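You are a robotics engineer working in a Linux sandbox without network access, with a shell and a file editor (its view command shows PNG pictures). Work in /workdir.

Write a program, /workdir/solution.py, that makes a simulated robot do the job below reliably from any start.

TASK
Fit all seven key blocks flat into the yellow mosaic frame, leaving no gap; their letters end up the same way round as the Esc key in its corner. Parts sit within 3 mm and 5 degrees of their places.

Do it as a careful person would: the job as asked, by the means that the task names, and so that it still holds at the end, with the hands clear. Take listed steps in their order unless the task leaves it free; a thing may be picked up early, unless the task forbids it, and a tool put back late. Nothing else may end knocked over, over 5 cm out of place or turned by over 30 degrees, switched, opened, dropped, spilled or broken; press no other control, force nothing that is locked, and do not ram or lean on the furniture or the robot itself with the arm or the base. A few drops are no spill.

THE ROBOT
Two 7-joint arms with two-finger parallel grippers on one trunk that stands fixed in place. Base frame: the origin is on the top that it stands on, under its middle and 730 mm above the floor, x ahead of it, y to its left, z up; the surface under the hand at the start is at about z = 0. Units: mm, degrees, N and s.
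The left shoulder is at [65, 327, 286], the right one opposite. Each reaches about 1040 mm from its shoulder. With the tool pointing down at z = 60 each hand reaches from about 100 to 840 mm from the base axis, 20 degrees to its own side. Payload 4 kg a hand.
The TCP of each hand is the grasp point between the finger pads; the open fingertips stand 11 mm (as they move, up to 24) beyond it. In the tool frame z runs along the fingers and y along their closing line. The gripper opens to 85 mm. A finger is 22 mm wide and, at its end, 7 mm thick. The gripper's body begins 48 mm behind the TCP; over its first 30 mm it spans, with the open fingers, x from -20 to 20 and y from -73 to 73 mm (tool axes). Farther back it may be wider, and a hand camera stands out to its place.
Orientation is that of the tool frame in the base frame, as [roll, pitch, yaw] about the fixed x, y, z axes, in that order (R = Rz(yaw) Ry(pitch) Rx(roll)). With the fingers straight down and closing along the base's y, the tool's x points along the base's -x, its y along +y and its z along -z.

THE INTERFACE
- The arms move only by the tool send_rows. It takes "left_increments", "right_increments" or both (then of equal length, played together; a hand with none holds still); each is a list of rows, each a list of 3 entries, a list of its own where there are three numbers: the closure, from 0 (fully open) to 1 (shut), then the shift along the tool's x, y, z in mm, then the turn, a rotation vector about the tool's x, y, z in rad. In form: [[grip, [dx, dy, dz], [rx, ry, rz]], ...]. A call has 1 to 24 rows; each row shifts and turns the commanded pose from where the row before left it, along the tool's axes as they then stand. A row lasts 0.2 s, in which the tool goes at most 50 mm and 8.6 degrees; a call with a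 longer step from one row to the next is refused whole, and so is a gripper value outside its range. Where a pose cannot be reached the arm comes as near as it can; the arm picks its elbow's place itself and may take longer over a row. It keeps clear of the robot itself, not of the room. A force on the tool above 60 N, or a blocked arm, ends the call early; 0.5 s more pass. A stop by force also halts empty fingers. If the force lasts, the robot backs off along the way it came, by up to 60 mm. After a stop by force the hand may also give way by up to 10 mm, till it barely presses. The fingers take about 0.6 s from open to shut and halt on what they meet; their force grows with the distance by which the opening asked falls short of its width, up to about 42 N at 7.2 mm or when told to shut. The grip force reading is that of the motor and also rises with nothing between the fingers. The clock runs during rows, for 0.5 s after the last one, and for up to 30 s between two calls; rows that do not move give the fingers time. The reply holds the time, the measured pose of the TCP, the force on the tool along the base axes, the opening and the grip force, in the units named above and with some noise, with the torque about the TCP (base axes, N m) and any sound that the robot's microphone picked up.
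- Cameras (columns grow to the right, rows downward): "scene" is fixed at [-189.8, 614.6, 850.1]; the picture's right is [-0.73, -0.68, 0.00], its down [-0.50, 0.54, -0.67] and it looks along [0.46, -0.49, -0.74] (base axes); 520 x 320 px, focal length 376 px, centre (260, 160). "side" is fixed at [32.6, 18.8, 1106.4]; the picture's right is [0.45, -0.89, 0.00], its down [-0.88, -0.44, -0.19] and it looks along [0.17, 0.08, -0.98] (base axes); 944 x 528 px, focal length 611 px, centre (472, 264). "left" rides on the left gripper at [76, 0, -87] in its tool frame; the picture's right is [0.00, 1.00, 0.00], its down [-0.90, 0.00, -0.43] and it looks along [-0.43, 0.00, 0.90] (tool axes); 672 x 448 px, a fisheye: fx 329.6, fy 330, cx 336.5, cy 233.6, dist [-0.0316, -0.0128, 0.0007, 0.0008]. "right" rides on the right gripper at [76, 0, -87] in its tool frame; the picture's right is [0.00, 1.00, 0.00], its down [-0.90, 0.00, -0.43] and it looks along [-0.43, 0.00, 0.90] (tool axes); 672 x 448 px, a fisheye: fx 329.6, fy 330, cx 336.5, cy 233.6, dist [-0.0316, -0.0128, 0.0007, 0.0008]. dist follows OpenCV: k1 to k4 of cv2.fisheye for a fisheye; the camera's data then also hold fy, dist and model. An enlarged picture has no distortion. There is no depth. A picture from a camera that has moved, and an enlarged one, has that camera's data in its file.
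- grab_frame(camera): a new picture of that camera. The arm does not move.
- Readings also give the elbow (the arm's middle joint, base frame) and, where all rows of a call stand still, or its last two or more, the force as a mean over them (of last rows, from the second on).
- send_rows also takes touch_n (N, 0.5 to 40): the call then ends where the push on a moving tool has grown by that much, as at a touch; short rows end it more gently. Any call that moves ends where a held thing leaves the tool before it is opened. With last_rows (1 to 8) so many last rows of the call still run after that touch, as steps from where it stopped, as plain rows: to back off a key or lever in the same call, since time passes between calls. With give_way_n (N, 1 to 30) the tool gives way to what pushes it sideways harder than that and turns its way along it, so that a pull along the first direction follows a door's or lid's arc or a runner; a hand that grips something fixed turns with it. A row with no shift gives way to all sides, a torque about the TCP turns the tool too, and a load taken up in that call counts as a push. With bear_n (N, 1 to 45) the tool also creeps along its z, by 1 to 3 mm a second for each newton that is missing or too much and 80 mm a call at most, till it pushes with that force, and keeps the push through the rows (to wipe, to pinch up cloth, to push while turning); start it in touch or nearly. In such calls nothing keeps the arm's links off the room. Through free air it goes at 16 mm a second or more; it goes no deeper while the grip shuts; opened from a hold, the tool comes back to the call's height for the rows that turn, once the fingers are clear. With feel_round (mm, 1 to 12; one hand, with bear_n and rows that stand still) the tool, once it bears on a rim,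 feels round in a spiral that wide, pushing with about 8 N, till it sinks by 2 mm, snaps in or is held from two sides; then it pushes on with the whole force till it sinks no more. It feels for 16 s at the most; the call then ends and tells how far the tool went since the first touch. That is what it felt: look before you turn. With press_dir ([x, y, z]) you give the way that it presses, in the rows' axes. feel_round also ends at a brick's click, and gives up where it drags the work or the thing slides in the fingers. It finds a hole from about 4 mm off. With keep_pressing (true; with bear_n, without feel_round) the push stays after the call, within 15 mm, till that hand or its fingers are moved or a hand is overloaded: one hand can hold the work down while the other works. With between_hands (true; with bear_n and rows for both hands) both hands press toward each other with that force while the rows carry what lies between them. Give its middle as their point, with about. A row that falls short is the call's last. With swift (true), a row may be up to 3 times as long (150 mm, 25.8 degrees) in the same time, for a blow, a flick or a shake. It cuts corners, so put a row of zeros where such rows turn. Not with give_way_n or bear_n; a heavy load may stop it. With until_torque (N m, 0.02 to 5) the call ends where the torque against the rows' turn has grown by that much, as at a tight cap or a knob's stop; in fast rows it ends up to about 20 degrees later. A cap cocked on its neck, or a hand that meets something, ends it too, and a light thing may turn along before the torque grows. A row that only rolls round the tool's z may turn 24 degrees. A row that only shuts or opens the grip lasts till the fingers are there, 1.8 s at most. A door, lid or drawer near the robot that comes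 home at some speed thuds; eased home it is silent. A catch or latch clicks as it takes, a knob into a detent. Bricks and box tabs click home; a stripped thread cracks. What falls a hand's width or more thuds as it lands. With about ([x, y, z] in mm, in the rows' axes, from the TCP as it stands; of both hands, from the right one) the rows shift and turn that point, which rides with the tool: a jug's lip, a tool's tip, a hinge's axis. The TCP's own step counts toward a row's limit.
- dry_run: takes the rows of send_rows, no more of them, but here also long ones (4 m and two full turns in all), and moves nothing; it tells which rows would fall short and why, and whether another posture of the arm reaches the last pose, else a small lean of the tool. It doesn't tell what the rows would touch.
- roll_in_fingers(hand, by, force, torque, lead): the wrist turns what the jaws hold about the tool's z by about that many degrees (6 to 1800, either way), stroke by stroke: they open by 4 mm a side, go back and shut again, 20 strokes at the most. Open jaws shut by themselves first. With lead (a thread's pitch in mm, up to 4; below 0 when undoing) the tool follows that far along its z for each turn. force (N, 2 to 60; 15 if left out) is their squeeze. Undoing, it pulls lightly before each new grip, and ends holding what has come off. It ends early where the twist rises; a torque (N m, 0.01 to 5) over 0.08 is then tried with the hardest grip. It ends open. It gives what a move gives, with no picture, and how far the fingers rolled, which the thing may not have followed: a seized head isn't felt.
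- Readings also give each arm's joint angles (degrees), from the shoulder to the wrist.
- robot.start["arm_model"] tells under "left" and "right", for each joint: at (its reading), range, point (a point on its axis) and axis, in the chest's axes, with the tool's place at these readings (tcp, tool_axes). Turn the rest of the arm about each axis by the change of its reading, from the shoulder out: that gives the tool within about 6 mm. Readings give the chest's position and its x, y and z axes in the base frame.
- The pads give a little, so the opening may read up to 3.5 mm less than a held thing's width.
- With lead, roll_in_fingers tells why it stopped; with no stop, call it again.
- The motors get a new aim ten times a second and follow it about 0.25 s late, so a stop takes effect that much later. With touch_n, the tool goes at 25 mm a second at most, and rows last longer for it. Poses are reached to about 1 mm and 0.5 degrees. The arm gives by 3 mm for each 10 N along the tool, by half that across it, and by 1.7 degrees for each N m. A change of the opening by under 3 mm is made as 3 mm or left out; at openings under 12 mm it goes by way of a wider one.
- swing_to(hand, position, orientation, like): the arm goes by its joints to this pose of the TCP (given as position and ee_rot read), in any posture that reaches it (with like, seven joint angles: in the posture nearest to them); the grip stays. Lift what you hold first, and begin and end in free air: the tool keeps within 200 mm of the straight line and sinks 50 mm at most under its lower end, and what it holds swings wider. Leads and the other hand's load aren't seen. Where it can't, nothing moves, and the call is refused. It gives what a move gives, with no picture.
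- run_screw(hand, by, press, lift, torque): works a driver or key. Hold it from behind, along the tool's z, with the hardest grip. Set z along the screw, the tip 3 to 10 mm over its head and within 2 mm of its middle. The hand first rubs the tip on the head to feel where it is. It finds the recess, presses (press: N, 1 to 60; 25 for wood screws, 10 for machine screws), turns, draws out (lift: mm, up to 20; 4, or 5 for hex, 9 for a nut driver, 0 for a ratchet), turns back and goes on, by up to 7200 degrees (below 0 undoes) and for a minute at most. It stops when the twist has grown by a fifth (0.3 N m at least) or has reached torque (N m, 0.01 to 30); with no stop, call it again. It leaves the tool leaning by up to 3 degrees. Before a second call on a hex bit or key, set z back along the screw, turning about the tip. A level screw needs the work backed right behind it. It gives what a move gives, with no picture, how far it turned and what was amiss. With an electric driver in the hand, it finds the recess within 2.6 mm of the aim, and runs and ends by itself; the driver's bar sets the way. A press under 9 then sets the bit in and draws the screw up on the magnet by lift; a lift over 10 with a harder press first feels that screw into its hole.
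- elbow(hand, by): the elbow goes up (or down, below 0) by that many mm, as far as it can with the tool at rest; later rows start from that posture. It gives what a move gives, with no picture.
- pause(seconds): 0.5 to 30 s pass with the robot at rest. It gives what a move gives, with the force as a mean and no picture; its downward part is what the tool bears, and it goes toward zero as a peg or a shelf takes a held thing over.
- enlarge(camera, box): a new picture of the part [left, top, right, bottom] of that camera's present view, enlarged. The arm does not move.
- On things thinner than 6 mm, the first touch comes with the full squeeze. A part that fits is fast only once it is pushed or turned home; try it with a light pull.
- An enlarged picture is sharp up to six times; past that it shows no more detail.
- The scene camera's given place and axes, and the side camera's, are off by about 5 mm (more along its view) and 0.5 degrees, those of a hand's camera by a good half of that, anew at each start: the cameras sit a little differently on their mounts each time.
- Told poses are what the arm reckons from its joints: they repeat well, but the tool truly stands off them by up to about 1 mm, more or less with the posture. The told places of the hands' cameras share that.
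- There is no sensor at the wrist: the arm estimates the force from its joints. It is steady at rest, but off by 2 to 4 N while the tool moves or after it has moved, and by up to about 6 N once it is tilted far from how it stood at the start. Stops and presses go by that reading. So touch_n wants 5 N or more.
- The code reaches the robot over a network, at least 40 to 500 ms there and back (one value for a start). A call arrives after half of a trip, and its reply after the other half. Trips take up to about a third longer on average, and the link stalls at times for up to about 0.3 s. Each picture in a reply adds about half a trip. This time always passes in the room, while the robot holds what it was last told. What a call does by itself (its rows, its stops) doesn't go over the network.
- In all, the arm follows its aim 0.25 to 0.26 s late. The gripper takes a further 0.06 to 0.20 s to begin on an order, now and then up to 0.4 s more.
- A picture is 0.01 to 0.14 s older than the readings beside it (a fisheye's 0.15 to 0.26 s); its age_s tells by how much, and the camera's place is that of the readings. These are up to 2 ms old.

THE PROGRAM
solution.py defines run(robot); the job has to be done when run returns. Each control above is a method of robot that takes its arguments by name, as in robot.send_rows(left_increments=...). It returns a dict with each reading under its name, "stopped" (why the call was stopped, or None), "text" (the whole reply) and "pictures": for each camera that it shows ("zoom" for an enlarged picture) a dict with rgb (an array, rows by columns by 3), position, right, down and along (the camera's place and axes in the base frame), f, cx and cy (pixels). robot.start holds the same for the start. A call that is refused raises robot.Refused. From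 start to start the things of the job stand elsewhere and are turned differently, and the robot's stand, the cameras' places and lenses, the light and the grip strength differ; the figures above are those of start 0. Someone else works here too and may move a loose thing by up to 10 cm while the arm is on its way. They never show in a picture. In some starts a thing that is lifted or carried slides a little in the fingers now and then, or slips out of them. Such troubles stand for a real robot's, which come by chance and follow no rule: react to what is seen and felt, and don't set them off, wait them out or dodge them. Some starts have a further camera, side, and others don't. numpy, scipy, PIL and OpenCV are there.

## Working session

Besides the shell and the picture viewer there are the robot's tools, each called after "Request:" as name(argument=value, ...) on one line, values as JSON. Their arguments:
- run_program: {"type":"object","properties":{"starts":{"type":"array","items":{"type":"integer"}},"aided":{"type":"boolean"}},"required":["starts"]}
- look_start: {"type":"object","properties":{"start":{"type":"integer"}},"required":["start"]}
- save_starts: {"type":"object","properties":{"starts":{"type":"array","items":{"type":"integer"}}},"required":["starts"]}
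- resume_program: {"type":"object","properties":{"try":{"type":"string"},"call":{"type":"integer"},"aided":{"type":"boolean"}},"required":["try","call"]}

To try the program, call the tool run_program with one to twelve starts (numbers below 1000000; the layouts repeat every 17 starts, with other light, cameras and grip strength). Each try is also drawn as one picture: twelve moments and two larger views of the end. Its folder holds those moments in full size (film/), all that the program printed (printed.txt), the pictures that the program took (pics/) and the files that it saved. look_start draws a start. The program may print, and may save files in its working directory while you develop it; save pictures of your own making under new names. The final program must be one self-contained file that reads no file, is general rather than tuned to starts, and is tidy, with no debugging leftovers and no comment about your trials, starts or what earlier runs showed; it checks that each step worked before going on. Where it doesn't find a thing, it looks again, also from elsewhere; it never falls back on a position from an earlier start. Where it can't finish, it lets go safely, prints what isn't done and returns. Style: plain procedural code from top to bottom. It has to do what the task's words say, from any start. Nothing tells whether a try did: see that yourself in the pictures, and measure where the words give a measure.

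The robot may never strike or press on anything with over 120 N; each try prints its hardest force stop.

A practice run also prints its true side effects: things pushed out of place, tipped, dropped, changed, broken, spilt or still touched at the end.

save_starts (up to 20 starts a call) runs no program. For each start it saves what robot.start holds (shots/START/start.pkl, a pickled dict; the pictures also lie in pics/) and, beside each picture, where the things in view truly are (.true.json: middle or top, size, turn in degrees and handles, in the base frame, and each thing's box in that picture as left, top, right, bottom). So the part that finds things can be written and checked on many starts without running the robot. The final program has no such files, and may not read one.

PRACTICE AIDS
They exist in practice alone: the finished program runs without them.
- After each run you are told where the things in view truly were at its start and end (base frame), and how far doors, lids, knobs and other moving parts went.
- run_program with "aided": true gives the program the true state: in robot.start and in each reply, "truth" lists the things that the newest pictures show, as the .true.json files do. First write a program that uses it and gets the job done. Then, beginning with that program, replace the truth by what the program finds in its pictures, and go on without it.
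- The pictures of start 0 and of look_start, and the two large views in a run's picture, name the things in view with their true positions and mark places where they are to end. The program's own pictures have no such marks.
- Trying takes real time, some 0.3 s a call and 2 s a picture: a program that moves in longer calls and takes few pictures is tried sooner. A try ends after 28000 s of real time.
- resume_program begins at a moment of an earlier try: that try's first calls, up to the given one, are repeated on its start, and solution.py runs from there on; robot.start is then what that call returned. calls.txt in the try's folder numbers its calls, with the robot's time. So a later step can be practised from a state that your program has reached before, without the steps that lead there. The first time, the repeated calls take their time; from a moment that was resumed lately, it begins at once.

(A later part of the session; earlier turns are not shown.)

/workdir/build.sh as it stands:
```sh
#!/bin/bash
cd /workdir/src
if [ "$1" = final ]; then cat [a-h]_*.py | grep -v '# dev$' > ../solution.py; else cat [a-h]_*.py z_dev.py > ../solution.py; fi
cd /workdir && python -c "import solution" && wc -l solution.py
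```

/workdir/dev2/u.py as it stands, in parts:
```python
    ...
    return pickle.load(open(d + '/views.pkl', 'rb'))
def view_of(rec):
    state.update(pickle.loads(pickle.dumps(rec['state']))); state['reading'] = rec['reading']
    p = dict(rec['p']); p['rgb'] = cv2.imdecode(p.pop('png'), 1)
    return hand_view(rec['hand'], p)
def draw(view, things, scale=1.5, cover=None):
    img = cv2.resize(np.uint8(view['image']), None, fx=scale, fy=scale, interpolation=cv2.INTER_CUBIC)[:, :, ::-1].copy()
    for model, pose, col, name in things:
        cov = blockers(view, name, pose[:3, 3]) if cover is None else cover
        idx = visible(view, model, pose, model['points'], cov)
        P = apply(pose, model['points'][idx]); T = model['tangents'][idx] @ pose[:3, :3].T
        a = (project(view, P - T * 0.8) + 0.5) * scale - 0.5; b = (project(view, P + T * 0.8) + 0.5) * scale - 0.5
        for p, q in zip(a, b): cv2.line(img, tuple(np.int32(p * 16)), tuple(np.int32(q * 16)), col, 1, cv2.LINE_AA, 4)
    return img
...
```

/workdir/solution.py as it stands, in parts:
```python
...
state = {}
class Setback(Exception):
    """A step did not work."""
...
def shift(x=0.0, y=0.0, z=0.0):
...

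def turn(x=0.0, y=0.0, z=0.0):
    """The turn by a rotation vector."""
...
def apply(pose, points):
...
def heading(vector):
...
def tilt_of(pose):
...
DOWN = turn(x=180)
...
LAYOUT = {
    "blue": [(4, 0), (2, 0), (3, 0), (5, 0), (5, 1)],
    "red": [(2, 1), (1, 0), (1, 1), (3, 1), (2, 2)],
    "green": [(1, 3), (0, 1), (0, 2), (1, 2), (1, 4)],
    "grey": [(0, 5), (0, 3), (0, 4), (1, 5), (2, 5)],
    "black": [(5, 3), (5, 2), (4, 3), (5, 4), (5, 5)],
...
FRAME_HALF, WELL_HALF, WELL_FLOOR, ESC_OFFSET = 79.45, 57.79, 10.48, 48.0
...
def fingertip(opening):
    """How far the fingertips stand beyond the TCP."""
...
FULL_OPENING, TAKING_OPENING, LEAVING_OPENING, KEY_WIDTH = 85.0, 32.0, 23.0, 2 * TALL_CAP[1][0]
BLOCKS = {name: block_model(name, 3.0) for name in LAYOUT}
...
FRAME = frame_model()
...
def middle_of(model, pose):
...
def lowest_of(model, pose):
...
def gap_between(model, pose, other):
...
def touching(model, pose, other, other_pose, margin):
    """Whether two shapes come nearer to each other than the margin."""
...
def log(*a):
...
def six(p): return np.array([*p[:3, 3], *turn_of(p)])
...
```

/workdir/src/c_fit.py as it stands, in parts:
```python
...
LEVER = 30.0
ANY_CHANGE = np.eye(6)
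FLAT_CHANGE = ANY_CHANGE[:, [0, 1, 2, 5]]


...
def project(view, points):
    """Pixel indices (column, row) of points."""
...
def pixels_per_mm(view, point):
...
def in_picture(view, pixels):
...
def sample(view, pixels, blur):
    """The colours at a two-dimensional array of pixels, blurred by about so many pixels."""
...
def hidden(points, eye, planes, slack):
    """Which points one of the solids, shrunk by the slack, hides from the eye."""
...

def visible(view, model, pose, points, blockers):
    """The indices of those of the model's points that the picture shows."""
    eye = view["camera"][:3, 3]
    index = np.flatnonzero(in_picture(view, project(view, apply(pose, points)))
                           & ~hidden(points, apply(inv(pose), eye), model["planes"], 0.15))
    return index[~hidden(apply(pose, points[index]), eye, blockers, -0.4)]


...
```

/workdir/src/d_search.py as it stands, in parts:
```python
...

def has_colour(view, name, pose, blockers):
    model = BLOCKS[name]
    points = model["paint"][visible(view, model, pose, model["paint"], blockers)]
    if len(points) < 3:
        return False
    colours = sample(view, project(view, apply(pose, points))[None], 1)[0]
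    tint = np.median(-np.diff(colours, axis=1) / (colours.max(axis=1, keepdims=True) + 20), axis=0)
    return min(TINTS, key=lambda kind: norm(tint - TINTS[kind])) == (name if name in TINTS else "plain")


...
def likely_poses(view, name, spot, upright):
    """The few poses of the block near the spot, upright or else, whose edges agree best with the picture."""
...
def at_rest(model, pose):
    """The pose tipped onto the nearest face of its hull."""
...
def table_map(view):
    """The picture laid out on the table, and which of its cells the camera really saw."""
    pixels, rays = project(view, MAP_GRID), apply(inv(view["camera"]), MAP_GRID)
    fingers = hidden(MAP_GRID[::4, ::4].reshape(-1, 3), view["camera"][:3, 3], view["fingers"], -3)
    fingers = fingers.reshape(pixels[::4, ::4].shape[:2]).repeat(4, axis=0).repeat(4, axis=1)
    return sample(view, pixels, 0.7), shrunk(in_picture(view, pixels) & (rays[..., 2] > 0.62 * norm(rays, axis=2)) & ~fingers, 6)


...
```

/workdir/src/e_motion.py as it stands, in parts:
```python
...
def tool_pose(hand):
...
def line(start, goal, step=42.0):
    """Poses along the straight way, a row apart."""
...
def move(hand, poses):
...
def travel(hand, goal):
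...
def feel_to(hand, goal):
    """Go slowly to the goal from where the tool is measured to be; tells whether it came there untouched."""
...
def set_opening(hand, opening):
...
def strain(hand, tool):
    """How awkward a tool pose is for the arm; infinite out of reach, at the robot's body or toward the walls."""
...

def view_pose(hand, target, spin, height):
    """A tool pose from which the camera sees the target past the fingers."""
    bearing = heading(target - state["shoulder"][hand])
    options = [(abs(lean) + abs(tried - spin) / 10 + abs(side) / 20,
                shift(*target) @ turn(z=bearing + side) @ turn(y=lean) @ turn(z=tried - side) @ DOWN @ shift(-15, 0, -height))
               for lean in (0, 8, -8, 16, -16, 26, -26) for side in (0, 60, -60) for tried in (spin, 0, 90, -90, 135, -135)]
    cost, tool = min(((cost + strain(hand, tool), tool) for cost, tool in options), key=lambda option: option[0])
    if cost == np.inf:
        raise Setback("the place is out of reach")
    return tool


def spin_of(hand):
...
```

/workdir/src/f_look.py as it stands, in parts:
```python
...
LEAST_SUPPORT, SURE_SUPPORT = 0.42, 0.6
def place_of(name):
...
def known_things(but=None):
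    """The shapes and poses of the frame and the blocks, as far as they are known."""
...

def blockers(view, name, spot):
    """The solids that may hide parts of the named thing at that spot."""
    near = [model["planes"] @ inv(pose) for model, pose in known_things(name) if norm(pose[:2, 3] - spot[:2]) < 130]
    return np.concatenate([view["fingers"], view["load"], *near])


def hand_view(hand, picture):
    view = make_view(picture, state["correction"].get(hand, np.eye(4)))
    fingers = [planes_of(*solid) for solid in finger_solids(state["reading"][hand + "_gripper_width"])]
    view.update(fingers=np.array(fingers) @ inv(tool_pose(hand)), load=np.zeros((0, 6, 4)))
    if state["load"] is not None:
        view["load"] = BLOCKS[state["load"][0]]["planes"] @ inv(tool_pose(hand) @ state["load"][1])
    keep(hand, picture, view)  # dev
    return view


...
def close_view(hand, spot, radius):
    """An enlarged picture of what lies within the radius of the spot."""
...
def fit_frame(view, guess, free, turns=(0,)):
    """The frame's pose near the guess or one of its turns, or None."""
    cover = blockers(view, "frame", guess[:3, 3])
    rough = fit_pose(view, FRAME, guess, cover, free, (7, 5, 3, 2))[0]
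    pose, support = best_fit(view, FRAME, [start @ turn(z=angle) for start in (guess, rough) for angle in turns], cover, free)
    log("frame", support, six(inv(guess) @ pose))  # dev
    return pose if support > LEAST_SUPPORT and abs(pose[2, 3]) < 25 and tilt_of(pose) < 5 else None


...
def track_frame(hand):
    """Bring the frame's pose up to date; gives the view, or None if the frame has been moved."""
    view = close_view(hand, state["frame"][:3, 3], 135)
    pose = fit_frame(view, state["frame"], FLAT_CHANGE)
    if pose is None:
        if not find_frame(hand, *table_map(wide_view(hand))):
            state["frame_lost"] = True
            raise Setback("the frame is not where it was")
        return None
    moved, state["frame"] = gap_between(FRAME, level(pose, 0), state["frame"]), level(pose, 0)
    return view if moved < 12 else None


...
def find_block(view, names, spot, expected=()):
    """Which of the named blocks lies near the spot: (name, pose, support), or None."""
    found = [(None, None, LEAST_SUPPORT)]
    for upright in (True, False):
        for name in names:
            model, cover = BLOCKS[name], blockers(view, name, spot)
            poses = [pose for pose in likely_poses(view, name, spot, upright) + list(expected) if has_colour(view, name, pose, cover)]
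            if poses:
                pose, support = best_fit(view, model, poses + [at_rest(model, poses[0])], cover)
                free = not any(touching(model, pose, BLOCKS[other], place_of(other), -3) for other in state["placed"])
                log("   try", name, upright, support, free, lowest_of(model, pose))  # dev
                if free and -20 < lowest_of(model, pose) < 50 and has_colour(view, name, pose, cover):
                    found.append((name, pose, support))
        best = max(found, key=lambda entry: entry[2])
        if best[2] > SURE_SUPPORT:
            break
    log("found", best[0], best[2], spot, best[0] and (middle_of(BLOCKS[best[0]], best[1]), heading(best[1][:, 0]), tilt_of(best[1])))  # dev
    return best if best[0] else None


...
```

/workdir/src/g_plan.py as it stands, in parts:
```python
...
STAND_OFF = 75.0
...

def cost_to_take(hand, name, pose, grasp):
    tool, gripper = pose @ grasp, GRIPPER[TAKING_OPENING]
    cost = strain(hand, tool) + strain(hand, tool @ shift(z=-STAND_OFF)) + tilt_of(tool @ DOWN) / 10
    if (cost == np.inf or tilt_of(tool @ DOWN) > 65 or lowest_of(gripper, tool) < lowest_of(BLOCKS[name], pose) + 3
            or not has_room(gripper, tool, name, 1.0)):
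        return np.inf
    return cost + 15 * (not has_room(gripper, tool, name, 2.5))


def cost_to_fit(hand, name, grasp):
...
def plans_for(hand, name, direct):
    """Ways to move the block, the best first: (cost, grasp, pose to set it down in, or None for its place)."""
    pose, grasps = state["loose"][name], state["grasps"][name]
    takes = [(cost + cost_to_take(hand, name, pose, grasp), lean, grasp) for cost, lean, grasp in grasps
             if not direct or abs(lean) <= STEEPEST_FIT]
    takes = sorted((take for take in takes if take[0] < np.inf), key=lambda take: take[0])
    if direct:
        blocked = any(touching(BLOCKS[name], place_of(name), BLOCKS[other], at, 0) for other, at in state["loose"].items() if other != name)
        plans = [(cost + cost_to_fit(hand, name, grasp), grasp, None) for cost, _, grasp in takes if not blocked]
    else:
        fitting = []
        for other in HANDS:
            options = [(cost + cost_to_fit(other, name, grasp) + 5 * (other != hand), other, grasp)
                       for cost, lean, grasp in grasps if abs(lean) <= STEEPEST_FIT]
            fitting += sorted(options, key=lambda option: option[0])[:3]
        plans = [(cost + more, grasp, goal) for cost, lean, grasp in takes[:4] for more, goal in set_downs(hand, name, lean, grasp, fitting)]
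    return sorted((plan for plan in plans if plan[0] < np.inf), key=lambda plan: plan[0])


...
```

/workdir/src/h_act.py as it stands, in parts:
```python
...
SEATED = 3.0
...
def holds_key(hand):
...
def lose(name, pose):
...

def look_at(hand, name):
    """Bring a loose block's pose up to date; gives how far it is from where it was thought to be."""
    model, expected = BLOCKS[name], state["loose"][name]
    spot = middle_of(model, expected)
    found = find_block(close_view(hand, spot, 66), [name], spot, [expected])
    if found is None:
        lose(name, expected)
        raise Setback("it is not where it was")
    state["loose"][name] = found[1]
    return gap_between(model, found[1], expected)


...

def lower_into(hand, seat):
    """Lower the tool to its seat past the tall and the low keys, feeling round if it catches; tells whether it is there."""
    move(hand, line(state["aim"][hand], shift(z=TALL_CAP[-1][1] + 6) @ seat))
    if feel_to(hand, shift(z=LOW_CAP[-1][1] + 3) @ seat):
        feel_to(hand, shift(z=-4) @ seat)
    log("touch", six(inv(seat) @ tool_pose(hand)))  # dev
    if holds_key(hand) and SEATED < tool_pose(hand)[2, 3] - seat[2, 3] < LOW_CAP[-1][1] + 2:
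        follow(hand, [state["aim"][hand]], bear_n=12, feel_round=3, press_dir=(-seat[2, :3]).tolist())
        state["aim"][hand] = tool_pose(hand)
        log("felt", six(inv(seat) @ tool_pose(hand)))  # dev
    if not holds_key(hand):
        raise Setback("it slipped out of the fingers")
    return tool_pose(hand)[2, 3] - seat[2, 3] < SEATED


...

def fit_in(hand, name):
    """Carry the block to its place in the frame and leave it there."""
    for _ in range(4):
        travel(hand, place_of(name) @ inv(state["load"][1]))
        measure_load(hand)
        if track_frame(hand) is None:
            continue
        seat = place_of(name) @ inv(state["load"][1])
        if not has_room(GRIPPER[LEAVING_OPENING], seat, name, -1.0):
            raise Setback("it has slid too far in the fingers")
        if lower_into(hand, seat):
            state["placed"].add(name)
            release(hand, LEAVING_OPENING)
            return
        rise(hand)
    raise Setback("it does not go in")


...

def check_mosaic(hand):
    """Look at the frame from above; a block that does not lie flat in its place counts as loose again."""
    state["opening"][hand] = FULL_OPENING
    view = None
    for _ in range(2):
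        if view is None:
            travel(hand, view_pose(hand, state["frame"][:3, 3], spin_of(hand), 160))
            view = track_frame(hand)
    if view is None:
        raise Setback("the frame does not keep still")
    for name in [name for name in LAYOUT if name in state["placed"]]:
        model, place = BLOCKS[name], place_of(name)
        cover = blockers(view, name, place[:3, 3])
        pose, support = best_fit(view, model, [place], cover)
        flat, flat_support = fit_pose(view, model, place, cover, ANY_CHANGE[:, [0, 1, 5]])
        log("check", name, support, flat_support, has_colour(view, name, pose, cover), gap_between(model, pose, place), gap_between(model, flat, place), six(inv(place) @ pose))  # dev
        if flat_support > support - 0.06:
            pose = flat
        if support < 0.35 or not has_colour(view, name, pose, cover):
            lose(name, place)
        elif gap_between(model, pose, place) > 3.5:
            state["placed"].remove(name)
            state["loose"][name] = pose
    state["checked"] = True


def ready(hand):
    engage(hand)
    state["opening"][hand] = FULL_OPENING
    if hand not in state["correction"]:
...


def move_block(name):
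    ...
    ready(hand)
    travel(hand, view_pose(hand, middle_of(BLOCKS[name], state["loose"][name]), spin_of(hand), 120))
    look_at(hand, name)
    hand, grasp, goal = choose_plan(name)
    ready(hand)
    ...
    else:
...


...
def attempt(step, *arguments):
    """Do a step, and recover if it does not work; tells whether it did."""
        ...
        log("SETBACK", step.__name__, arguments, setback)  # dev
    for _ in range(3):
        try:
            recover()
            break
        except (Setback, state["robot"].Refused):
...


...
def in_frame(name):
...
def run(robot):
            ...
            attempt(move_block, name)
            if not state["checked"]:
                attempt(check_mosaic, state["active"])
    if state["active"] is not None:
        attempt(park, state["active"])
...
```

```bash
cd /workdir/src && python - <<'EOF'
import re
def sub(path, old, new, count=1):
    s = open(path).read()
    assert old in s, (path, old)
    open(path, 'w').write(s.replace(old, new) if count == 0 else s.replace(old, new, count))
c = open('c_fit.py').read()
head = c[:c.index('def visible(')]
open('c_fit.py', 'w').write(head.replace("FLAT_CHANGE = ANY_CHANGE[:, [0, 1, 2, 5]]", "FLAT_CHANGE = ANY_CHANGE[:, [0, 1, 2, 5]]\nSIDEWAYS_CHANGE = ANY_CHANGE[:, [0, 1, 5]]") + '''def visible(view, model, pose, points):
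    """The indices of those of the model's points that the picture shows."""
    eye = view["camera"][:3, 3]
    index = np.flatnonzero(in_picture(view, project(view, apply(pose, points)))
                           & ~hidden(points, apply(inv(pose), eye), model["planes"], 0.15))
    return index[~hidden(apply(pose, points[index]), eye, view["cover"], -0.4)]


def edge_evidence(view, model, pose, step, count):
    """For the visible edge points: their indices, how a small change of the pose moves them across their edges,
    and the contrast at each of so many steps to either side."""
    index = visible(view, model, pose, model["points"])
    points, middle = apply(pose, model["points"][index]), middle_of(model, pose)
    pixels = project(view, points)
    along = project(view, points + model["tangents"][index] @ pose[:3, :3].T) - pixels
    keep = norm(along, axis=1) > 0.3 * pixels_per_mm(view, middle)
    if not keep.any():
        return index[keep], np.zeros((0, 6)), np.zeros((0, 2 * count + 3))
    index, points, pixels, along = index[keep], points[keep], pixels[keep], along[keep]
    normals = along[:, ::-1] * [1, -1] / norm(along, axis=1, keepdims=True)
    pull = np.stack([((project(view, points + way) - pixels) * normals).sum(axis=1) for way in np.eye(3)], axis=1)
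    across = pixels[:, None] + np.arange(-count - 3, count + 4)[:, None] * step * normals[:, None]
    colours = sum(sample(view, across + k * along[:, None], step) for k in (-1.2, -0.6, 0, 0.6, 1.2)) / 5
    light = gaussian_filter1d(norm(colours, axis=2), 6, mode="nearest")[:, 2:-2] + 60
    return index, np.hstack([pull, np.cross(points - middle, pull) / LEVER]), norm(colours[:, 4:] - colours[:, :-4], axis=2) / light


def edge_strengths(views, model, pose, step, count):
    """The evidence of all views together, with the strength of an edge at each step."""
    index, slopes, contrast = map(np.concatenate, zip(*(edge_evidence(view, model, pose, step, count) for view in views)))
    middle = contrast[:, 1:-1]
    peak = (middle >= contrast[:, :-2]) & (middle > contrast[:, 2:])
    return index, slopes, contrast, peak * middle ** 2 / (middle ** 2 + 0.05 ** 2)


def changed(model, pose, change):
    middle = middle_of(model, pose)
    return shift(*middle + change[:3]) @ turn(*np.degrees(change[3:] / LEVER)) @ shift(*-middle) @ pose


def fit_pose(views, model, pose, free=ANY_CHANGE, reaches=(1.2, 0.8, 0.5)):
    """Pull the model's edges onto those in the pictures. Gives the pose and its support: the share of edges met,
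    on the whole and in the weakest part."""
    scale = pixels_per_mm(views[0], middle_of(model, pose))
    for reach in np.maximum(np.repeat(reaches, 2) * scale, 1.8):
        step = max(0.6, reach / 7)
        count = int(np.ceil(reach / step))
        index, slopes, contrast, strength = edge_strengths(views, model, pose, step, count)
        if len(index) < 30:
            return pose, 0.0
        steps, rows = np.arange(-count, count + 1) * step, np.arange(len(index))
        best = (strength * (1 + np.minimum(contrast[:, 1:-1], 0.4)) * np.exp(-(steps / reach) ** 2)).argmax(axis=1)
        before, peak, after = (contrast[rows, best + k] for k in range(3))
        between = (before - after) / np.minimum(2 * (before + after) - 4 * peak, -1e-6)
        misses = offsets = steps[best] + step * np.clip(between, -0.5, 0.5)
        strength, slopes = strength[rows, best], slopes @ free
        for _ in range(4):
            weighted = slopes.T * strength / (1 + (misses / (0.35 * reach)) ** 2) ** 2
            change = np.linalg.solve(weighted @ slopes + 0.01 * scale ** 2 * np.eye(len(weighted)), weighted @ offsets)
            misses = offsets - slopes @ change
        pose = changed(model, pose, free @ change)
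    met = strength * np.exp(-(misses / max(0.4 * scale, 1.2)) ** 2)
    parts = model["parts"][index]
    by_part = (np.bincount(parts, met) + 4 * met.mean()) / (np.bincount(parts) + 4)
    return pose, (met.mean() + by_part.min()) / 2


def rival_poses(views, model, pose, free):
    """Other poses nearby that meet many edges, found by a swarm that climbs the edges' strength."""
    scale = pixels_per_mm(views[0], middle_of(model, pose))
    step = max(0.6, 0.2 * scale)
    reach = int(6 * scale / step)
    index, slopes, _, strength = edge_strengths(views, model, pose, step, reach)
    if len(index) < 30:
        return []
    slopes, rows = slopes @ free / step, np.arange(len(index))
    basis = inv(np.linalg.cholesky(slopes.T @ slopes / len(rows) + 0.01 * np.eye(slopes.shape[1]))).T
    slopes = slopes @ basis
    swarm = np.random.default_rng(0).normal(0, reach / 4 / np.sqrt(len(basis)), (400, len(basis)))
    for width in (3.0, 2.0, 1.3):
        hills = np.minimum(gaussian_filter1d(strength, width) * width * 2.5, 1)
        rise = np.gradient(hills, axis=1)
        for _ in range(8):
            columns = np.clip(swarm @ slopes.T + reach + 0.5, 0, 2 * reach).astype(int)
            swarm += 2 * width ** 2 * rise[rows, columns] @ slopes / len(rows)
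    leaders = []
    for member in swarm[np.argsort(-hills[rows, columns].sum(axis=1))]:
        if len(leaders) < 3 and all(norm(member - leader) > 1.5 for leader in leaders):
            leaders.append(member)
    return [changed(model, pose, free @ basis @ leader) for leader in leaders]


def best_fit(views, model, poses, free=ANY_CHANGE):
    """The best fit at or near any of the poses, and its support."""
    fits = sorted((fit_pose(views, model, pose, free) for pose in poses), key=lambda fit: -fit[1])
    best, seeds = fits[0], [pose for pose, _ in fits[:2]]
    for _ in range(4):
        rivals = [fit_pose(views, model, rival, free, (0.8, 0.5))
                  for seed in seeds for rival in rival_poses(views, model, seed, free)]
        last, best = best, max(rivals + [best], key=lambda fit: fit[1])
        if best[1] < last[1] + 0.01:
            break
        seeds = [best[0]]
    return best
''')
sub('d_search.py', '''def has_colour(view, name, pose, blockers):
    model = BLOCKS[name]
    points = model["paint"][visible(view, model, pose, model["paint"], blockers)]''', '''def has_colour(view, name, pose):
    model = BLOCKS[name]
    points = model["paint"][visible(view, model, pose, model["paint"])]''')
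sub('d_search.py', 'view["camera"][:3, 3], view["fingers"], -3)', 'view["camera"][:3, 3], view["cover"], -3)')

sub('e_motion.py', '''def view_pose(hand, target, spin, height):
    """A tool pose from which the camera sees the target past the fingers."""
    bearing = heading(target - state["shoulder"][hand])
    options = [(abs(lean) + abs(tried - spin) / 10 + abs(side) / 20,
                shift(*target) @ turn(z=bearing + side) @ turn(y=lean) @ turn(z=tried - side) @ DOWN @ shift(-15, 0, -height))
               for lean in (0, 8, -8, 16, -16, 26, -26) for side in (0, 60, -60) for tried in (spin, 0, 90, -90, 135, -135)]
    cost, tool = min(((cost + strain(hand, tool), tool) for cost, tool in options), key=lambda option: option[0])
    if cost == np.inf:
        raise Setback("the place is out of reach")
    return tool
''', '''def view_pose(hand, target, spin, height, sides=(0,)):
    """A tool pose from which the camera sees the target past the fingers, also after these shifts along its y."""
    bearing = heading(target - state["shoulder"][hand])
    options = []
    for lean, veer, tried in itertools.product((0, 8, -8, 16, -16, 26, -26), (0, 60, -60), (spin, 0, 90, -90, 135, -135)):
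        tool = shift(*target) @ turn(z=bearing + veer) @ turn(y=lean) @ turn(z=tried - veer) @ DOWN @ shift(-15, 0, -height)
        cost = max(strain(hand, tool @ shift(y=side)) for side in sides)
        options.append((cost + abs(lean) + abs(tried - spin) / 10 + abs(veer) / 20, tool))
    cost, tool = min(options, key=lambda option: option[0])
    if cost == np.inf:
        raise Setback("the place is out of reach")
    return tool


def two_view_poses(hand, target, height):
    """Tool poses to the left and right of the target, the nearer one first."""
    sides = 0.55 * height, -0.55 * height
    tool = view_pose(hand, target, spin_of(hand), height, sides)
    return sorted((tool @ shift(y=side) for side in sides), key=lambda pose: norm((pose - state["aim"][hand])[:3, 3]))
''')

sub('f_look.py', '''def blockers(view, name, spot):
    """The solids that may hide parts of the named thing at that spot."""
    near = [model["planes"] @ inv(pose) for model, pose in known_things(name) if norm(pose[:2, 3] - spot[:2]) < 130]
    return np.concatenate([view["fingers"], view["load"], *near])
''', '''def view_of(name, view, spot):
    """The view with all the solids that may hide parts of the named thing at that spot."""
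    near = [model["planes"] @ inv(pose) for model, pose in known_things(name) if norm(pose[:2, 3] - spot[:2]) < 130]
    return dict(view, cover=np.concatenate([view["cover"], view["load"], *near]))
''')
sub('f_look.py', 'view.update(fingers=np.array(fingers)', 'view.update(cover=np.array(fingers)')
sub('f_look.py', '''    cover = blockers(view, "frame", guess[:3, 3])
    rough = fit_pose(view, FRAME, guess, cover, free, (7, 5, 3, 2))[0]
    pose, support = best_fit(view, FRAME, [start @ turn(z=angle) for start in (guess, rough) for angle in turns], cover, free)
''', '''    views = [view_of("frame", view, guess[:3, 3])]
    rough = fit_pose(views, FRAME, guess, free, (7, 5, 3, 2))[0]
    pose, support = best_fit(views, FRAME, [start @ turn(z=angle) for start in (guess, rough) for angle in turns], free)
''')
sub('f_look.py', '''    """Bring the frame's pose up to date; gives the view, or None if the frame has been moved."""''',
 '''    """Bring the frame's pose up to date; gives the view as seen from the frame, or None if that has been moved."""''')
sub('f_look.py', '''    return view if moved < 12 else None
''', '''    return dict(view, camera=inv(pose) @ view["camera"]) if moved < 12 else None
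''')
sub('f_look.py', '''            model, cover = BLOCKS[name], blockers(view, name, spot)
            poses = [pose for pose in likely_poses(view, name, spot, upright) + list(expected) if has_colour(view, name, pose, cover)]
            if poses:
                pose, support = best_fit(view, model, poses + [at_rest(model, poses[0])], cover)
''', '''            model, sight = BLOCKS[name], view_of(name, view, spot)
            poses = [pose for pose in likely_poses(sight, name, spot, upright) + list(expected) if has_colour(sight, name, pose)]
            if poses:
                pose, support = best_fit([sight], model, poses + [at_rest(model, poses[0])])
''')
sub('f_look.py', 'has_colour(view, name, pose, cover):', 'has_colour(sight, name, pose):')

sub('g_plan.py', '''        blocked = any(touching(BLOCKS[name], place_of(name), BLOCKS[other], at, 0) for other, at in state["loose"].items() if other != name)
        plans = [(cost + cost_to_fit(hand, name, grasp), grasp, None) for cost, _, grasp in takes if not blocked]
''', '''        plans = [(cost + cost_to_fit(hand, name, grasp), grasp, None) for cost, _, grasp in takes if place_is_free(name)]
''')
sub('g_plan.py', '''def cost_to_take(''', '''def place_is_free(name):
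    return not any(touching(BLOCKS[name], place_of(name), BLOCKS[other], pose, -2.5)
                   for other, pose in state["loose"].items() if other != name)


def cost_to_take(''')

h = open('h_act.py').read()
a, b = h.index('def look_at('), h.index('def lower_into(')
h = h[:a] + '''def is_seated(name, pose):
    return gap_between(BLOCKS[name], pose, place_of(name)) < SEATED + 0.5


def look_at(hand, name):
    """Measure a loose block's pose from two sides."""
    model, expected = BLOCKS[name], state["loose"][name]
    spot, views = middle_of(model, expected), []
    for tool in two_view_poses(hand, spot, 120):
        travel(hand, tool)
        views.append(close_view(hand, spot, 66))
    found = find_block(views[1], [name], spot, [expected])
    if found is None:
        lose(name, expected)
        raise Setback("it is not where it was")
    ray = middle_of(model, found[1]) - views[1]["camera"][:3, 3]
    seeds = [shift(*ray / norm(ray) * depth) @ found[1] for depth in (0, 2, -2, 4, -4, 6)]
    state["loose"][name], support = best_fit([view_of(name, view, spot) for view in views], model, seeds + [expected])
    log("stereo", name, support, six(inv(found[1]) @ state["loose"][name]), lowest_of(model, state["loose"][name]), tilt_of(state["loose"][name]))  # dev
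    if support < LEAST_SUPPORT:
        state["loose"][name] = found[1]
        raise Setback("its two views do not agree")


def take(hand, name, grasp):
    """Take the block by its tall key, after a last look, and lift it."""
    model, expected = BLOCKS[name], state["loose"][name]
    state["opening"][hand] = TAKING_OPENING
    travel(hand, expected @ grasp @ shift(z=-STAND_OFF))
    spot = middle_of(model, expected)
    pose, support = best_fit([view_of(name, close_view(hand, spot, 66), spot)], model, [expected], SIDEWAYS_CHANGE)
    log("last look", name, support, six(inv(expected) @ pose))  # dev
    if support < LEAST_SUPPORT or gap_between(model, pose, expected) > 6:
        raise Setback("it has been moved")
    state["loose"][name] = pose
    move(hand, line(state["aim"][hand], pose @ grasp @ shift(z=-32)))
    if not feel_to(hand, pose @ grasp) and norm((inv(pose @ grasp) @ tool_pose(hand))[:3, 3]) > 2.5:
        raise Setback("the fingers met something on their way")
    set_opening(hand, 0.0)
    if not holds_key(hand):
        raise Setback("the fingers did not close on its tall key")
    state["load"], state["taken_from"] = (name, inv(grasp)), state["loose"].pop(name)
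    rise(hand)


def measure_load(hand):
    """Find how the block sits in the fingers now; it can slide and swing between them, but not roll."""
    name, held = state["load"]
    model, tool = BLOCKS[name], tool_pose(hand)
    view = close_view(hand, middle_of(model, tool @ held), 62)
    pivot = tool @ shift(z=fingertip(KEY_WIDTH) - 5)
    seeds = [pivot @ turn(y=swing) @ inv(pivot) @ tool @ held for swing in (0, 7, -7, 15, -15)]
    pose, support = best_fit([view], model, seeds, np.kron(np.eye(2), tool[:3, :3])[:, [0, 1, 2, 4, 5]])
    log("held", name, support, six(inv(tool) @ pose @ inv(held) @ shift(z=20)) - [0, 0, 20, 0, 0, 0])  # dev
    if support < 0.35 or not holds_key(hand):
        raise Setback("it does not sit right in the fingers")
    state["load"] = name, inv(tool) @ pose


''' + h[b:]
a, b = h.index('def check_mosaic('), h.index('def ready(')
h = h[:a] + '''def check_mosaic(hand):
    """Look at the frame from two sides; a block that does not lie flat in its place counts as loose again."""
    state["opening"][hand] = FULL_OPENING
    views = []
    for tool in two_view_poses(hand, state["frame"][:3, 3], 160):
        travel(hand, tool)
        views.append(track_frame(hand))
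        if views[-1] is None:
            raise Setback("the frame has been moved")
    views = [dict(view, camera=state["frame"] @ view["camera"]) for view in views]
    for name in [name for name in LAYOUT if name in state["placed"]]:
        model, place = BLOCKS[name], place_of(name)
        sights = [view_of(name, view, place[:3, 3]) for view in views]
        caught = [place @ turn(*tilt) for tilt in ((7, 0), (-7, 0), (0, 7), (0, -7))]
        seeds = [place, shift(z=8) @ place] + [shift(z=WELL_FLOOR - lowest_of(model, pose)) @ pose for pose in caught]
        pose, support = best_fit(sights, model, seeds)
        log("check", name, support, has_colour(sights[0], name, pose), gap_between(model, pose, place), six(inv(place) @ pose))  # dev
        if support < 0.35 or not is_seated(name, pose) or not has_colour(sights[0], name, pose):
            state["placed"].remove(name)
            state["loose"][name] = pose
    state["checked"] = True


''' + h[b:]
h = h.replace('''    travel(hand, view_pose(hand, middle_of(BLOCKS[name], state["loose"][name]), spin_of(hand), 120))
    look_at(hand, name)
''', '''    look_at(hand, name)
    if is_seated(name, state["loose"][name]):
        del state["loose"][name]
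        state["placed"].add(name)
        return
    if not place_is_free(name) and not in_frame(name):
        raise Setback("another block lies in its place")
''')
h = h.replace('''            if not state["checked"]:
                attempt(check_mosaic, state["active"])
''', '''            for _ in range(3):
                if not state["checked"] and attempt(search):
                    attempt(check_mosaic, state["active"])
''').replace('''        fit_in(hand, name)
        check_mosaic(hand)
''', '''        fit_in(hand, name)
''')
open('h_act.py', 'w').write(h)
EOF
cd /workdir && ./build.sh && grep -n "blockers\|\"fingers\"" solution.py; sed -i 's/cov = blockers(view, name, pose\[:3, 3\]) if cover is None else cover/vv = S.view_of(name, view, pose[:3, 3]) if cover is None else view/; s/visible(view, model, pose, model\[.points.\], cov)/visible(vv, model, pose, model["points"])/; s/^def view_of(rec)/def rec_view(rec)/' dev2/u.py
```

```text
1334 solution.py
```

Request:
run_program(starts=[0,2])

```text
start 0: the program ran to its end; ended at 437 s after 243 calls; force stops 0; side effects: none; picture: runs/009_start0/film.png
truly, at the start (base frame, mm): mosaic frame middle [260.0, 69.0, 14.0], turned 35.0 degrees; blue key block middle [353.0, -317.0, 26.0], turned -138.0 degrees; red key block middle [268.0, -189.0, 26.0], turned 160.0 degrees; cream key block middle [308.0, 319.0, 26.0], turned -111.0 degrees; green key block middle [394.0, -199.0, 26.0], turned -16.0 degrees; black key block middle [392.0, 321.0, 26.0], turned 161.0 degrees; orange key block middle [261.0, 516.0, 26.0], turned -126.0 degrees; grey key block middle [427.0, 478.0, 26.0], turned -129.0 degrees; right block board middle [320.0, -228.0, 5.0], turned -106.0 degrees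; left block board middle [313.0, 433.0, 5.0], turned -85.0 degrees
truly, at the end (base frame, mm): mosaic frame middle [260.0, 68.0, 14.0], turned 35.0 degrees; blue key block middle [254.0, 111.0, 28.0], turned 35.0 degrees; red key block middle [235.0, 86.0, 28.0], turned 34.0 degrees; cream key block middle [262.0, 80.0, 28.0], turned 35.0 degrees; green key block middle [228.0, 46.0, 28.0], turned 35.0 degrees; black key block middle [303.0, 74.0, 28.0], turned 35.0 degrees; orange key block middle [290.0, 41.0, 28.0], turned 35.0 degrees; grey key block middle [253.0, 27.0, 28.0], turned 35.0 degrees
Done: all seven blocks lie flat in the frame.

start 2: the program ran to its end; ended at 453 s after 246 calls; force stops 0; side effects: none; picture: runs/009_start2/film.png
truly, at the start (base frame, mm): mosaic frame middle [270.0, 189.0, 14.0], turned 157.0 degrees; blue key block middle [462.0, -84.0, 18.0], turned -71.0 degrees; red key block middle [321.0, 38.0, 24.0], turned -111.0 degrees; cream key block middle [429.0, 327.0, 17.0], turned 154.0 degrees; green key block middle [364.0, -185.0, 26.0], turned -90.0 degrees; black key block middle [439.0, 445.0, 22.0], turned -149.0 degrees; orange key block middle [281.0, 616.0, 22.0], turned 180.0 degrees; grey key block middle [322.0, 404.0, 26.0], turned 167.0 degrees; left block board middle [298.0, 480.0, 5.0], turned -90.0 degrees; right block board middle [296.0, -108.0, 5.0], turned -73.0 degrees
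truly, at the end (base frame, mm): mosaic frame middle [265.0, 190.0, 14.0], turned 157.0 degrees; blue key block middle [232.0, 162.0, 28.0], turned 157.0 degrees; red key block middle [263.0, 160.0, 28.0], turned 158.0 degrees; cream key block middle [253.0, 184.0, 28.0], turned 158.0 degrees; green key block middle [301.0, 176.0, 28.0], turned 157.0 degrees; black key block middle [237.0, 222.0, 28.0], turned 158.0 degrees; orange key block middle [271.0, 229.0, 28.0], turned 157.0 degrees; grey key block middle [303.0, 206.0, 28.0], turned 157.0 degrees
move_block grey: the fingers did not close on its tall key
move_block grey: it is not where it was
Done: all seven blocks lie flat in the frame.
```

```bash
cd /workdir/runs/009_start2; grep -vE "  > |PIC|   try|dry run every| frame " log.txt | cut -c1-170
```

```text
7.2 found black 0.75 [431.89 443.25  20.  ] ([435.53 437.34  13.12] -149.65 12.38)
7.2 found cream 0.65 [424.11 339.64  20.  ] ([429.13 329.47   6.42] 153.64 0.39)
7.2 found orange 0.62 [283.26 609.54  20.  ] ([280.65 608.97  15.18] 179.58 22.34)
7.2 found grey 0.67 [332.54 408.09  20.  ] ([335.79 409.4   16.07] 167.12 0.21)
20.4 found red 0.73 [317.73  39.74  20.  ] ([318.22  41.07  25.47] -110.43 17.19)
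20.4 found green 0.72 [ 361.87 -188.67   20.  ] ([ 359.87 -185.22   27.67] -89.63 0.42)
20.4 found blue 0.68 [462.81 -98.81  20.  ] ([454.41 -89.46  19.29] -71.00 92.30)
56.0 calibration [  0.63  -0.62   6.26  -0.04  -0.24  -0.14 269.51 189.76 157.63] [ 0.05 -0.21  0.84  0.07 -1.16 -0.38  0.21  0.1  -0.06  1.04 -1.41  0.16 -0.25  0.11 -0.
61.7 found blue 0.72 [454.41 -89.46  19.29] ([459.87 -90.59  12.48] -71.23 92.66)
61.7 stereo blue 0.58 [-0.67  1.78 -0.31  0.16 -0.03  0.9 ] -1.86 92.50
61.7 plan blue right False 7.92 [ -0.   -24.3   32.5  -69.28 -69.28 -69.28] [ 29.3  499.23  30.94   1.16   2.33 -10.53] [  77.97  477.84   44.49  -40.17   44.57 -137.97]
70.8 last look blue 0.64 [ 0.01 -0.01  0.15  0.    0.36  0.02]
95.7 found blue 0.71 [296.89 -95.3   20.63] ([295.68 -91.82  20.57] -148.04 0.71)
95.7 stereo blue 0.69 [ 0.33 -0.59 -1.33 -0.23 -0.64  0.14] 7.87 0.70
95.7 plan blue right True -29.26 [ -0.   -0.   44.8   0.  180.    0. ] [ 44.24 331.1   52.36   0.7   -0.05 -12.13] [ 71.24 513.89  55.28   0.     0.   -93.61]
102.5 last look blue 0.69 [-0.02 -0.44 -0.01 -0.    0.   -0.19]
111.5 held blue 0.68 [-0.6  -0.94 -0.38 -0.    0.26  0.02]
117.2 touch [-0.35 -0.1   0.59  0.3   0.16 -0.08]
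124.5 check blue 0.66 True 1.22 [ 0.76 -0.35 -0.2   0.46 -0.71  0.04]
129.2 found red 0.78 [318.22  41.07  25.47] ([322.06  40.88  17.47] -110.47 17.27)
129.2 stereo red 0.72 [-0.14 -0.01 -0.25  0.1  -0.27  0.23] -1.22 17.55
129.2 plan red right True -27.58 [ -0.   -0.   44.8   0.  180.    0. ] [ 63.62 521.43  49.58 -11.98  12.83   7.39] [ 67.01 532.37  55.28   0.     0.   -89.42]
135.4 last look red 0.71 [ 0.04 -0.32  0.05 -0.04 -0.03 -0.14]
146.0 held red 0.72 [-1.62 -1.24 -0.56  0.05  0.39  0.34]
152.0 touch [ 0.08 -0.54  0.31 -0.16  0.09 -0.1 ]
158.9 check blue 0.64 True 1.70 [ 0.97  0.02 -0.49  0.38 -0.95  0.3 ]
158.9 check red 0.71 True 1.27 [ 0.66 -0.51 -0.3   0.86 -0.38  0.26]
165.7 found green 0.70 [ 359.87 -185.22   27.67] ([ 363.66 -187.31   20.47] -89.71 0.88)
165.7 stereo green 0.66 [-0.5   0.57 -1.43  1.44 -0.1   0.11] 7.53 1.17
165.7 plan green right True -29.22 [ -0.   -0.   44.8   0.  180.    0. ] [ 26.03 322.2   52.37  -1.08  -0.45  64.37] [ 65.14 570.75  55.28   0.     0.   -87.53]
173.1 last look green 0.68 [-0.25 -0.57  0.01  0.    0.    0.29]
183.7 held green 0.72 [-0.37 -1.7  -1.95  0.01 -0.29  0.21]
189.5 touch [-0.02  0.07 -0.96 -0.39  0.21  0.  ]
196.5 check blue 0.64 True 1.28 [ 0.79 -0.1  -0.11  0.74 -0.85  0.21]
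196.5 check red 0.73 True 1.82 [ 0.98  0.56 -1.    0.59 -0.61  0.15]
196.5 check green 0.73 True 1.62 [ 1.07  0.64 -0.38  0.34  0.03  0.55]
216.1 calibration [  1.71   0.53  -5.3    0.16   0.12   0.02 269.68 189.44 157.38] [-0.17 -0.01 -0.24  0.65 -0.43  0.11  0.17 -0.18 -0.05  0.79 -0.74  0.17  0.    0.19  0
221.0 found grey 0.74 [335.79 409.4   16.07] ([333.12 411.27  20.41] 166.92 0.13)
221.0 stereo grey 0.65 [-0.48 -0.54 -1.47 -0.12 -0.09  0.08] 7.67 0.22
221.0 plan grey left True -29.31 [ -0.     0.    44.8  127.28 127.28   0.  ] [  17.06  298.27   52.16    0.19   -0.11 -120.06] [-22.88 295.52  55.28   0.     0.   -89.74]
224.5 last look grey 0.63 [ 0.39 -0.34 -0.   -0.   -0.    0.14]
230.1 SETBACK move_block (grey) the fingers did not close on its tall key
236.8 found None 0.42 [333.44 412.03  18.94] None
236.8 SETBACK move_block (grey) it is not where it was
248.3 found grey 0.68 [258.39 440.17  20.  ] ([262.06 442.53  21.15] 174.94 0.17)
254.7 found grey 0.73 [262.06 442.53  21.15] ([261.68 442.28  20.41] 174.98 0.37)
254.7 stereo grey 0.62 [-0.02 -0.48 -1.07 -1.51 -0.1  -0.1 ] 7.19 1.20
254.7 plan grey left True -22.37 [  -0.     -4.22   46.51 -122.05 -122.05  -10.68] [  38.45  276.25   54.29   -6.44    6.   -133.58] [ -11.78  300.89   56.99   -9.82    1
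261.1 last look grey 0.63 [-0.03  0.97  0.02 -0.   -0.    0.03]
270.3 held grey 0.68 [ 0.42  0.13 -0.9   0.01  0.27  0.02]
276.2 touch [-0.15 -0.22 -0.38  0.12 -0.03 -0.06]
284.1 check blue 0.69 True 1.01 [ 0.56  0.   -0.32 -0.07  0.62  0.09]
284.1 check red 0.70 True 1.25 [ 0.72  0.29 -0.77  0.25 -0.22 -0.34]
284.1 check green 0.74 True 1.34 [ 0.94  0.38 -0.74 -0.18 -0.05  0.31]
284.1 check grey 0.71 True 1.46 [-0.19 -0.89 -0.63 -0.53  0.05  0.22]
291.0 found black 0.69 [435.53 437.34  13.12] ([433.5  439.77  17.19] -149.56 12.86)
291.0 stereo black 0.60 [ 0.13 -0.08 -1.01 -1.73  0.13  0.95] -1.63 14.00
291.0 plan black left False -42.35 [   0.     -4.22   46.51 -122.05  122.05   10.68] [ 16.64 442.47  50.38  -1.8    9.08 104.67] [-10.41 450.83  46.01  -6.48   7.61  40.4
305.4 last look black 0.66 [-0.12 -0.65 -0.1  -0.17  0.19 -1.  ]
326.9 found black 0.74 [460.38 220.82  11.14] ([460.65 220.91  11.68] 119.96 0.43)
326.9 stereo black 0.59 [ 0.58  0.62 -1.56  0.42 -0.47  0.08] -1.20 0.27
326.9 plan black left True -12.32 [ -4.22  -0.    46.51   0.   170.     0.  ] [-20.8  452.67  44.94   6.45   7.98 -39.16] [-31.23 261.54  56.99  -1.49   9.89   8.54]
332.6 last look black 0.63 [ 0.14 -0.2  -0.   -0.   -0.   -0.11]
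341.6 held black 0.73 [ 1.47 -0.3  -1.86 -0.    0.06  0.3 ]
346.9 touch [ -1.75   0.88 -10.24   0.27  -0.14   0.14]
364.8 felt [-1.89 -0.78  0.35 -0.33 -0.34  0.13]
372.1 check blue 0.71 True 1.64 [ 0.88  0.85 -0.3  -0.39 -0.76 -0.12]
372.1 check red 0.78 True 1.57 [ 1.16 -0.58 -0.46  0.29 -0.49  0.23]
372.1 check green 0.72 True 1.92 [ 1.72 -0.37 -0.42 -0.35 -0.42  0.28]
372.1 check grey 0.67 True 1.26 [ 0.74 -0.21 -0.76 -0.16 -0.45 -0.06]
372.1 check black 0.76 True 2.28 [-1.52 -0.9  -0.61 -0.51 -0.94 -0.07]
381.3 found orange 0.73 [280.65 608.97  15.18] ([277.46 611.59  18.76] 179.38 23.41)
381.3 stereo orange 0.70 [-0.22 -0.   -0.74  0.52  0.02  0.04] -1.12 23.94
381.3 plan orange left True -16.43 [   0.      4.22   46.51  122.05 -122.05   10.68] [ 58.25 423.76  54.16  -7.06  12.01  31.19] [-41.08 246.82  56.99   9.49   3.15 108.3
384.9 last look orange 0.55 [ 0.17 -0.2   0.09  0.    0.13  0.3 ]
395.3 held orange 0.72 [ 0.57  0.19 -1.8  -0.06  0.23  0.3 ]
400.9 touch [ 0.45 -0.43 -1.61 -0.11 -0.07  0.02]
408.2 check blue 0.69 True 1.58 [ 0.73  1.14 -0.02  1.15 -0.26  0.24]
408.2 check red 0.72 True 1.31 [ 0.92 -0.49 -0.42  0.37  0.12  0.04]
408.2 check green 0.70 True 1.41 [ 0.23 -0.48 -0.62  0.11  0.03 -1.25]
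408.2 check grey 0.64 True 0.84 [ 0.08 -0.26 -0.61 -0.21 -0.03 -0.07]
408.2 check black 0.73 True 0.67 [ 0.52  0.2   0.11 -0.34 -0.64 -0.11]
408.2 check orange 0.72 True 0.84 [ 0.08  0.35 -0.39 -0.03 -0.33 -0.52]
415.4 found cream 0.58 [429.13 329.47   6.42] ([427.05 332.67  11.5 ] 154.02 1.00)
415.4 stereo cream 0.52 [ 0.29  0.29 -0.83 -1.04 -0.89 -0.06] -0.57 0.44
415.4 plan cream left True -13.85 [   0.     -6.     44.8   127.28 -127.28   -0.  ] [  0.13 370.54  43.97   0.43  -0.1   63.83] [-35.28 239.51  55.28   0.     0.   102.58
422.1 last look cream 0.59 [-0.14  0.06  0.   -0.    0.   -0.23]
431.4 held cream 0.63 [ 1.94  0.49 -0.78 -0.01 -1.68  0.2 ]
437.2 touch [-0.35  0.72 -1.58  0.19  0.12 -0.2 ]
444.7 check blue 0.75 True 1.48 [ 0.73  1.16 -0.33  0.62 -0.01 -0.08]
444.7 check red 0.68 True 1.35 [-0.33  0.75 -0.54  0.18  0.24  0.71]
444.7 check green 0.68 True 1.09 [-0.58 -0.31 -0.38  0.43  0.87 -0.31]
444.7 check grey 0.64 True 0.76 [ 0.15 -0.31 -0.64  0.03 -0.04 -0.14]
444.7 check black 0.71 True 0.81 [ 0.65  0.35  0.05  0.09 -0.82  0.07]
444.7 check orange 0.70 True 0.84 [ 0.14  0.54 -0.38  0.27 -0.04 -0.33]
444.7 check cream 0.68 True 1.62 [-0.51  1.09 -0.57 -0.4  -0.2   0.24]
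452.5 real 427.36 cpu 77.71
```

```bash
cd /workdir/runs/009_start0; grep -E "stereo|last look|held|touch \[|felt|SETB|real" log.txt | grep -v '  >' | cut -c1-170; grep " check " log.txt | awk '{print $6}' | sort -n | tr '\n' ' '
```

```text
66.6 stereo blue 0.73 [-0.13 -0.32 -0.92  0.24 -0.18 -0.02] 8.38 0.18
70.2 last look blue 0.73 [ 0.55 -0.48 -0.   -0.    0.   -0.02]
83.4 held blue 0.64 [-0.91  0.54 -1.15  0.03  1.11 -0.09]
89.6 touch [-0.   -0.47 -1.29 -0.16  0.11  0.23]
101.9 stereo red 0.66 [ 0.93 -0.22 -2.38 -0.16  0.35  0.35] 6.68 0.57
106.0 last look red 0.71 [ 0.14 -0.69 -0.   -0.   -0.    0.11]
120.8 held red 0.69 [ 1.54 -0.28 -2.54 -0.   -0.67  0.42]
126.9 touch [ 0.17  0.44 -0.17  0.1  -0.17  0.21]
139.2 stereo green 0.72 [ 0.24  0.34 -1.05  0.08  0.35  0.15] 8.27 0.29
144.6 last look green 0.69 [ 0.18  0.18  0.   -0.   -0.    0.01]
153.8 held green 0.73 [ 1.48 -0.67 -0.83  0.   -0.27 -0.18]
159.6 touch [-0.7  -0.08 -0.26  0.    0.03 -0.14]
193.9 stereo grey 0.57 [ 0.18  0.84 -1.21  0.67  0.35 -0.05] 7.02 1.28
205.5 last look grey 0.61 [ 0.1   0.43 -0.01  0.   -0.   -0.01]
217.6 held grey 0.57 [ 0.18  0.26 -1.28 -0.   -0.23  0.45]
222.9 touch [ 0.45  0.45 -9.79 -0.1  -0.23  0.17]
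240.7 felt [ 3.8  -1.18  0.32 -0.5  -0.43  0.07]
253.9 stereo grey 0.58 [-0.67  0.53 -1.22  0.37  0.27 -0.21] 9.89 0.27
257.3 last look grey 0.61 [-0.19  0.19 -0.   -0.   -0.    0.3 ]
265.3 held grey 0.71 [ 1.82  0.17 -0.9   0.06 -0.33 -0.73]
271.1 touch [ 0.27  0.   -0.7  -0.19  0.07  0.12]
285.0 stereo black 0.70 [ 0.06  0.39 -0.96  0.39  0.47 -0.06] 8.27 0.67
289.7 last look black 0.70 [-0.07 -0.02 -0.   -0.    0.    0.12]
301.1 held black 0.69 [ 0.99  0.73  0.39 -0.01  0.3   0.27]
306.8 touch [ 0.09  0.08 -0.33  0.19 -0.1  -0.16]
320.0 stereo green 0.63 [-0.65  0.49 -2.11  0.82 -0.2   0.35] 9.38 0.70
323.6 last look green 0.56 [ 0.52  0.12 -0.    0.    0.    0.19]
331.4 held green 0.66 [-0.66  0.8  -1.22 -0.02  0.07  0.2 ]
337.5 touch [ 0.11  0.29  0.36 -0.12 -0.33 -0.37]
352.6 stereo orange 0.53 [ 0.75  0.14 -2.05 -0.66  0.12 -0.24] 6.73 0.97
358.9 last look orange 0.56 [ 0.03  0.08  0.    0.    0.   -0.06]
373.2 held orange 0.66 [ 1.45  0.91 -2.56 -0.01 -1.4  -0.37]
379.2 touch [-0.24  0.05 -1.22 -0.2   0.1  -0.28]
394.9 stereo cream 0.48 [ 0.72 -0.18 -1.38 -0.37 -0.9   0.1 ] 6.97 1.12
403.8 last look cream 0.48 [-0.19 -0.1   0.   -0.01  0.   -0.29]
415.8 held cream 0.51 [-0.21 -0.05 -0.52  0.01 -1.39  0.23]
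421.5 touch [-0.16  0.41  0.36 -0.18 -0.39 -0.1 ]
437.3 real 423.56 cpu 73.54
0.61 0.96 0.97 1.07 1.10 1.16 1.17 1.22 1.30 1.31 1.34 1.35 1.41 1.43 1.43 1.57 1.60 1.60 1.64 1.70 1.72 1.83 1.83 1.84 1.85 1.92 1.99 2.03 2.11 2.16 2.22 2.24 2.25 3.26 3.37 3.62 3.99 
```

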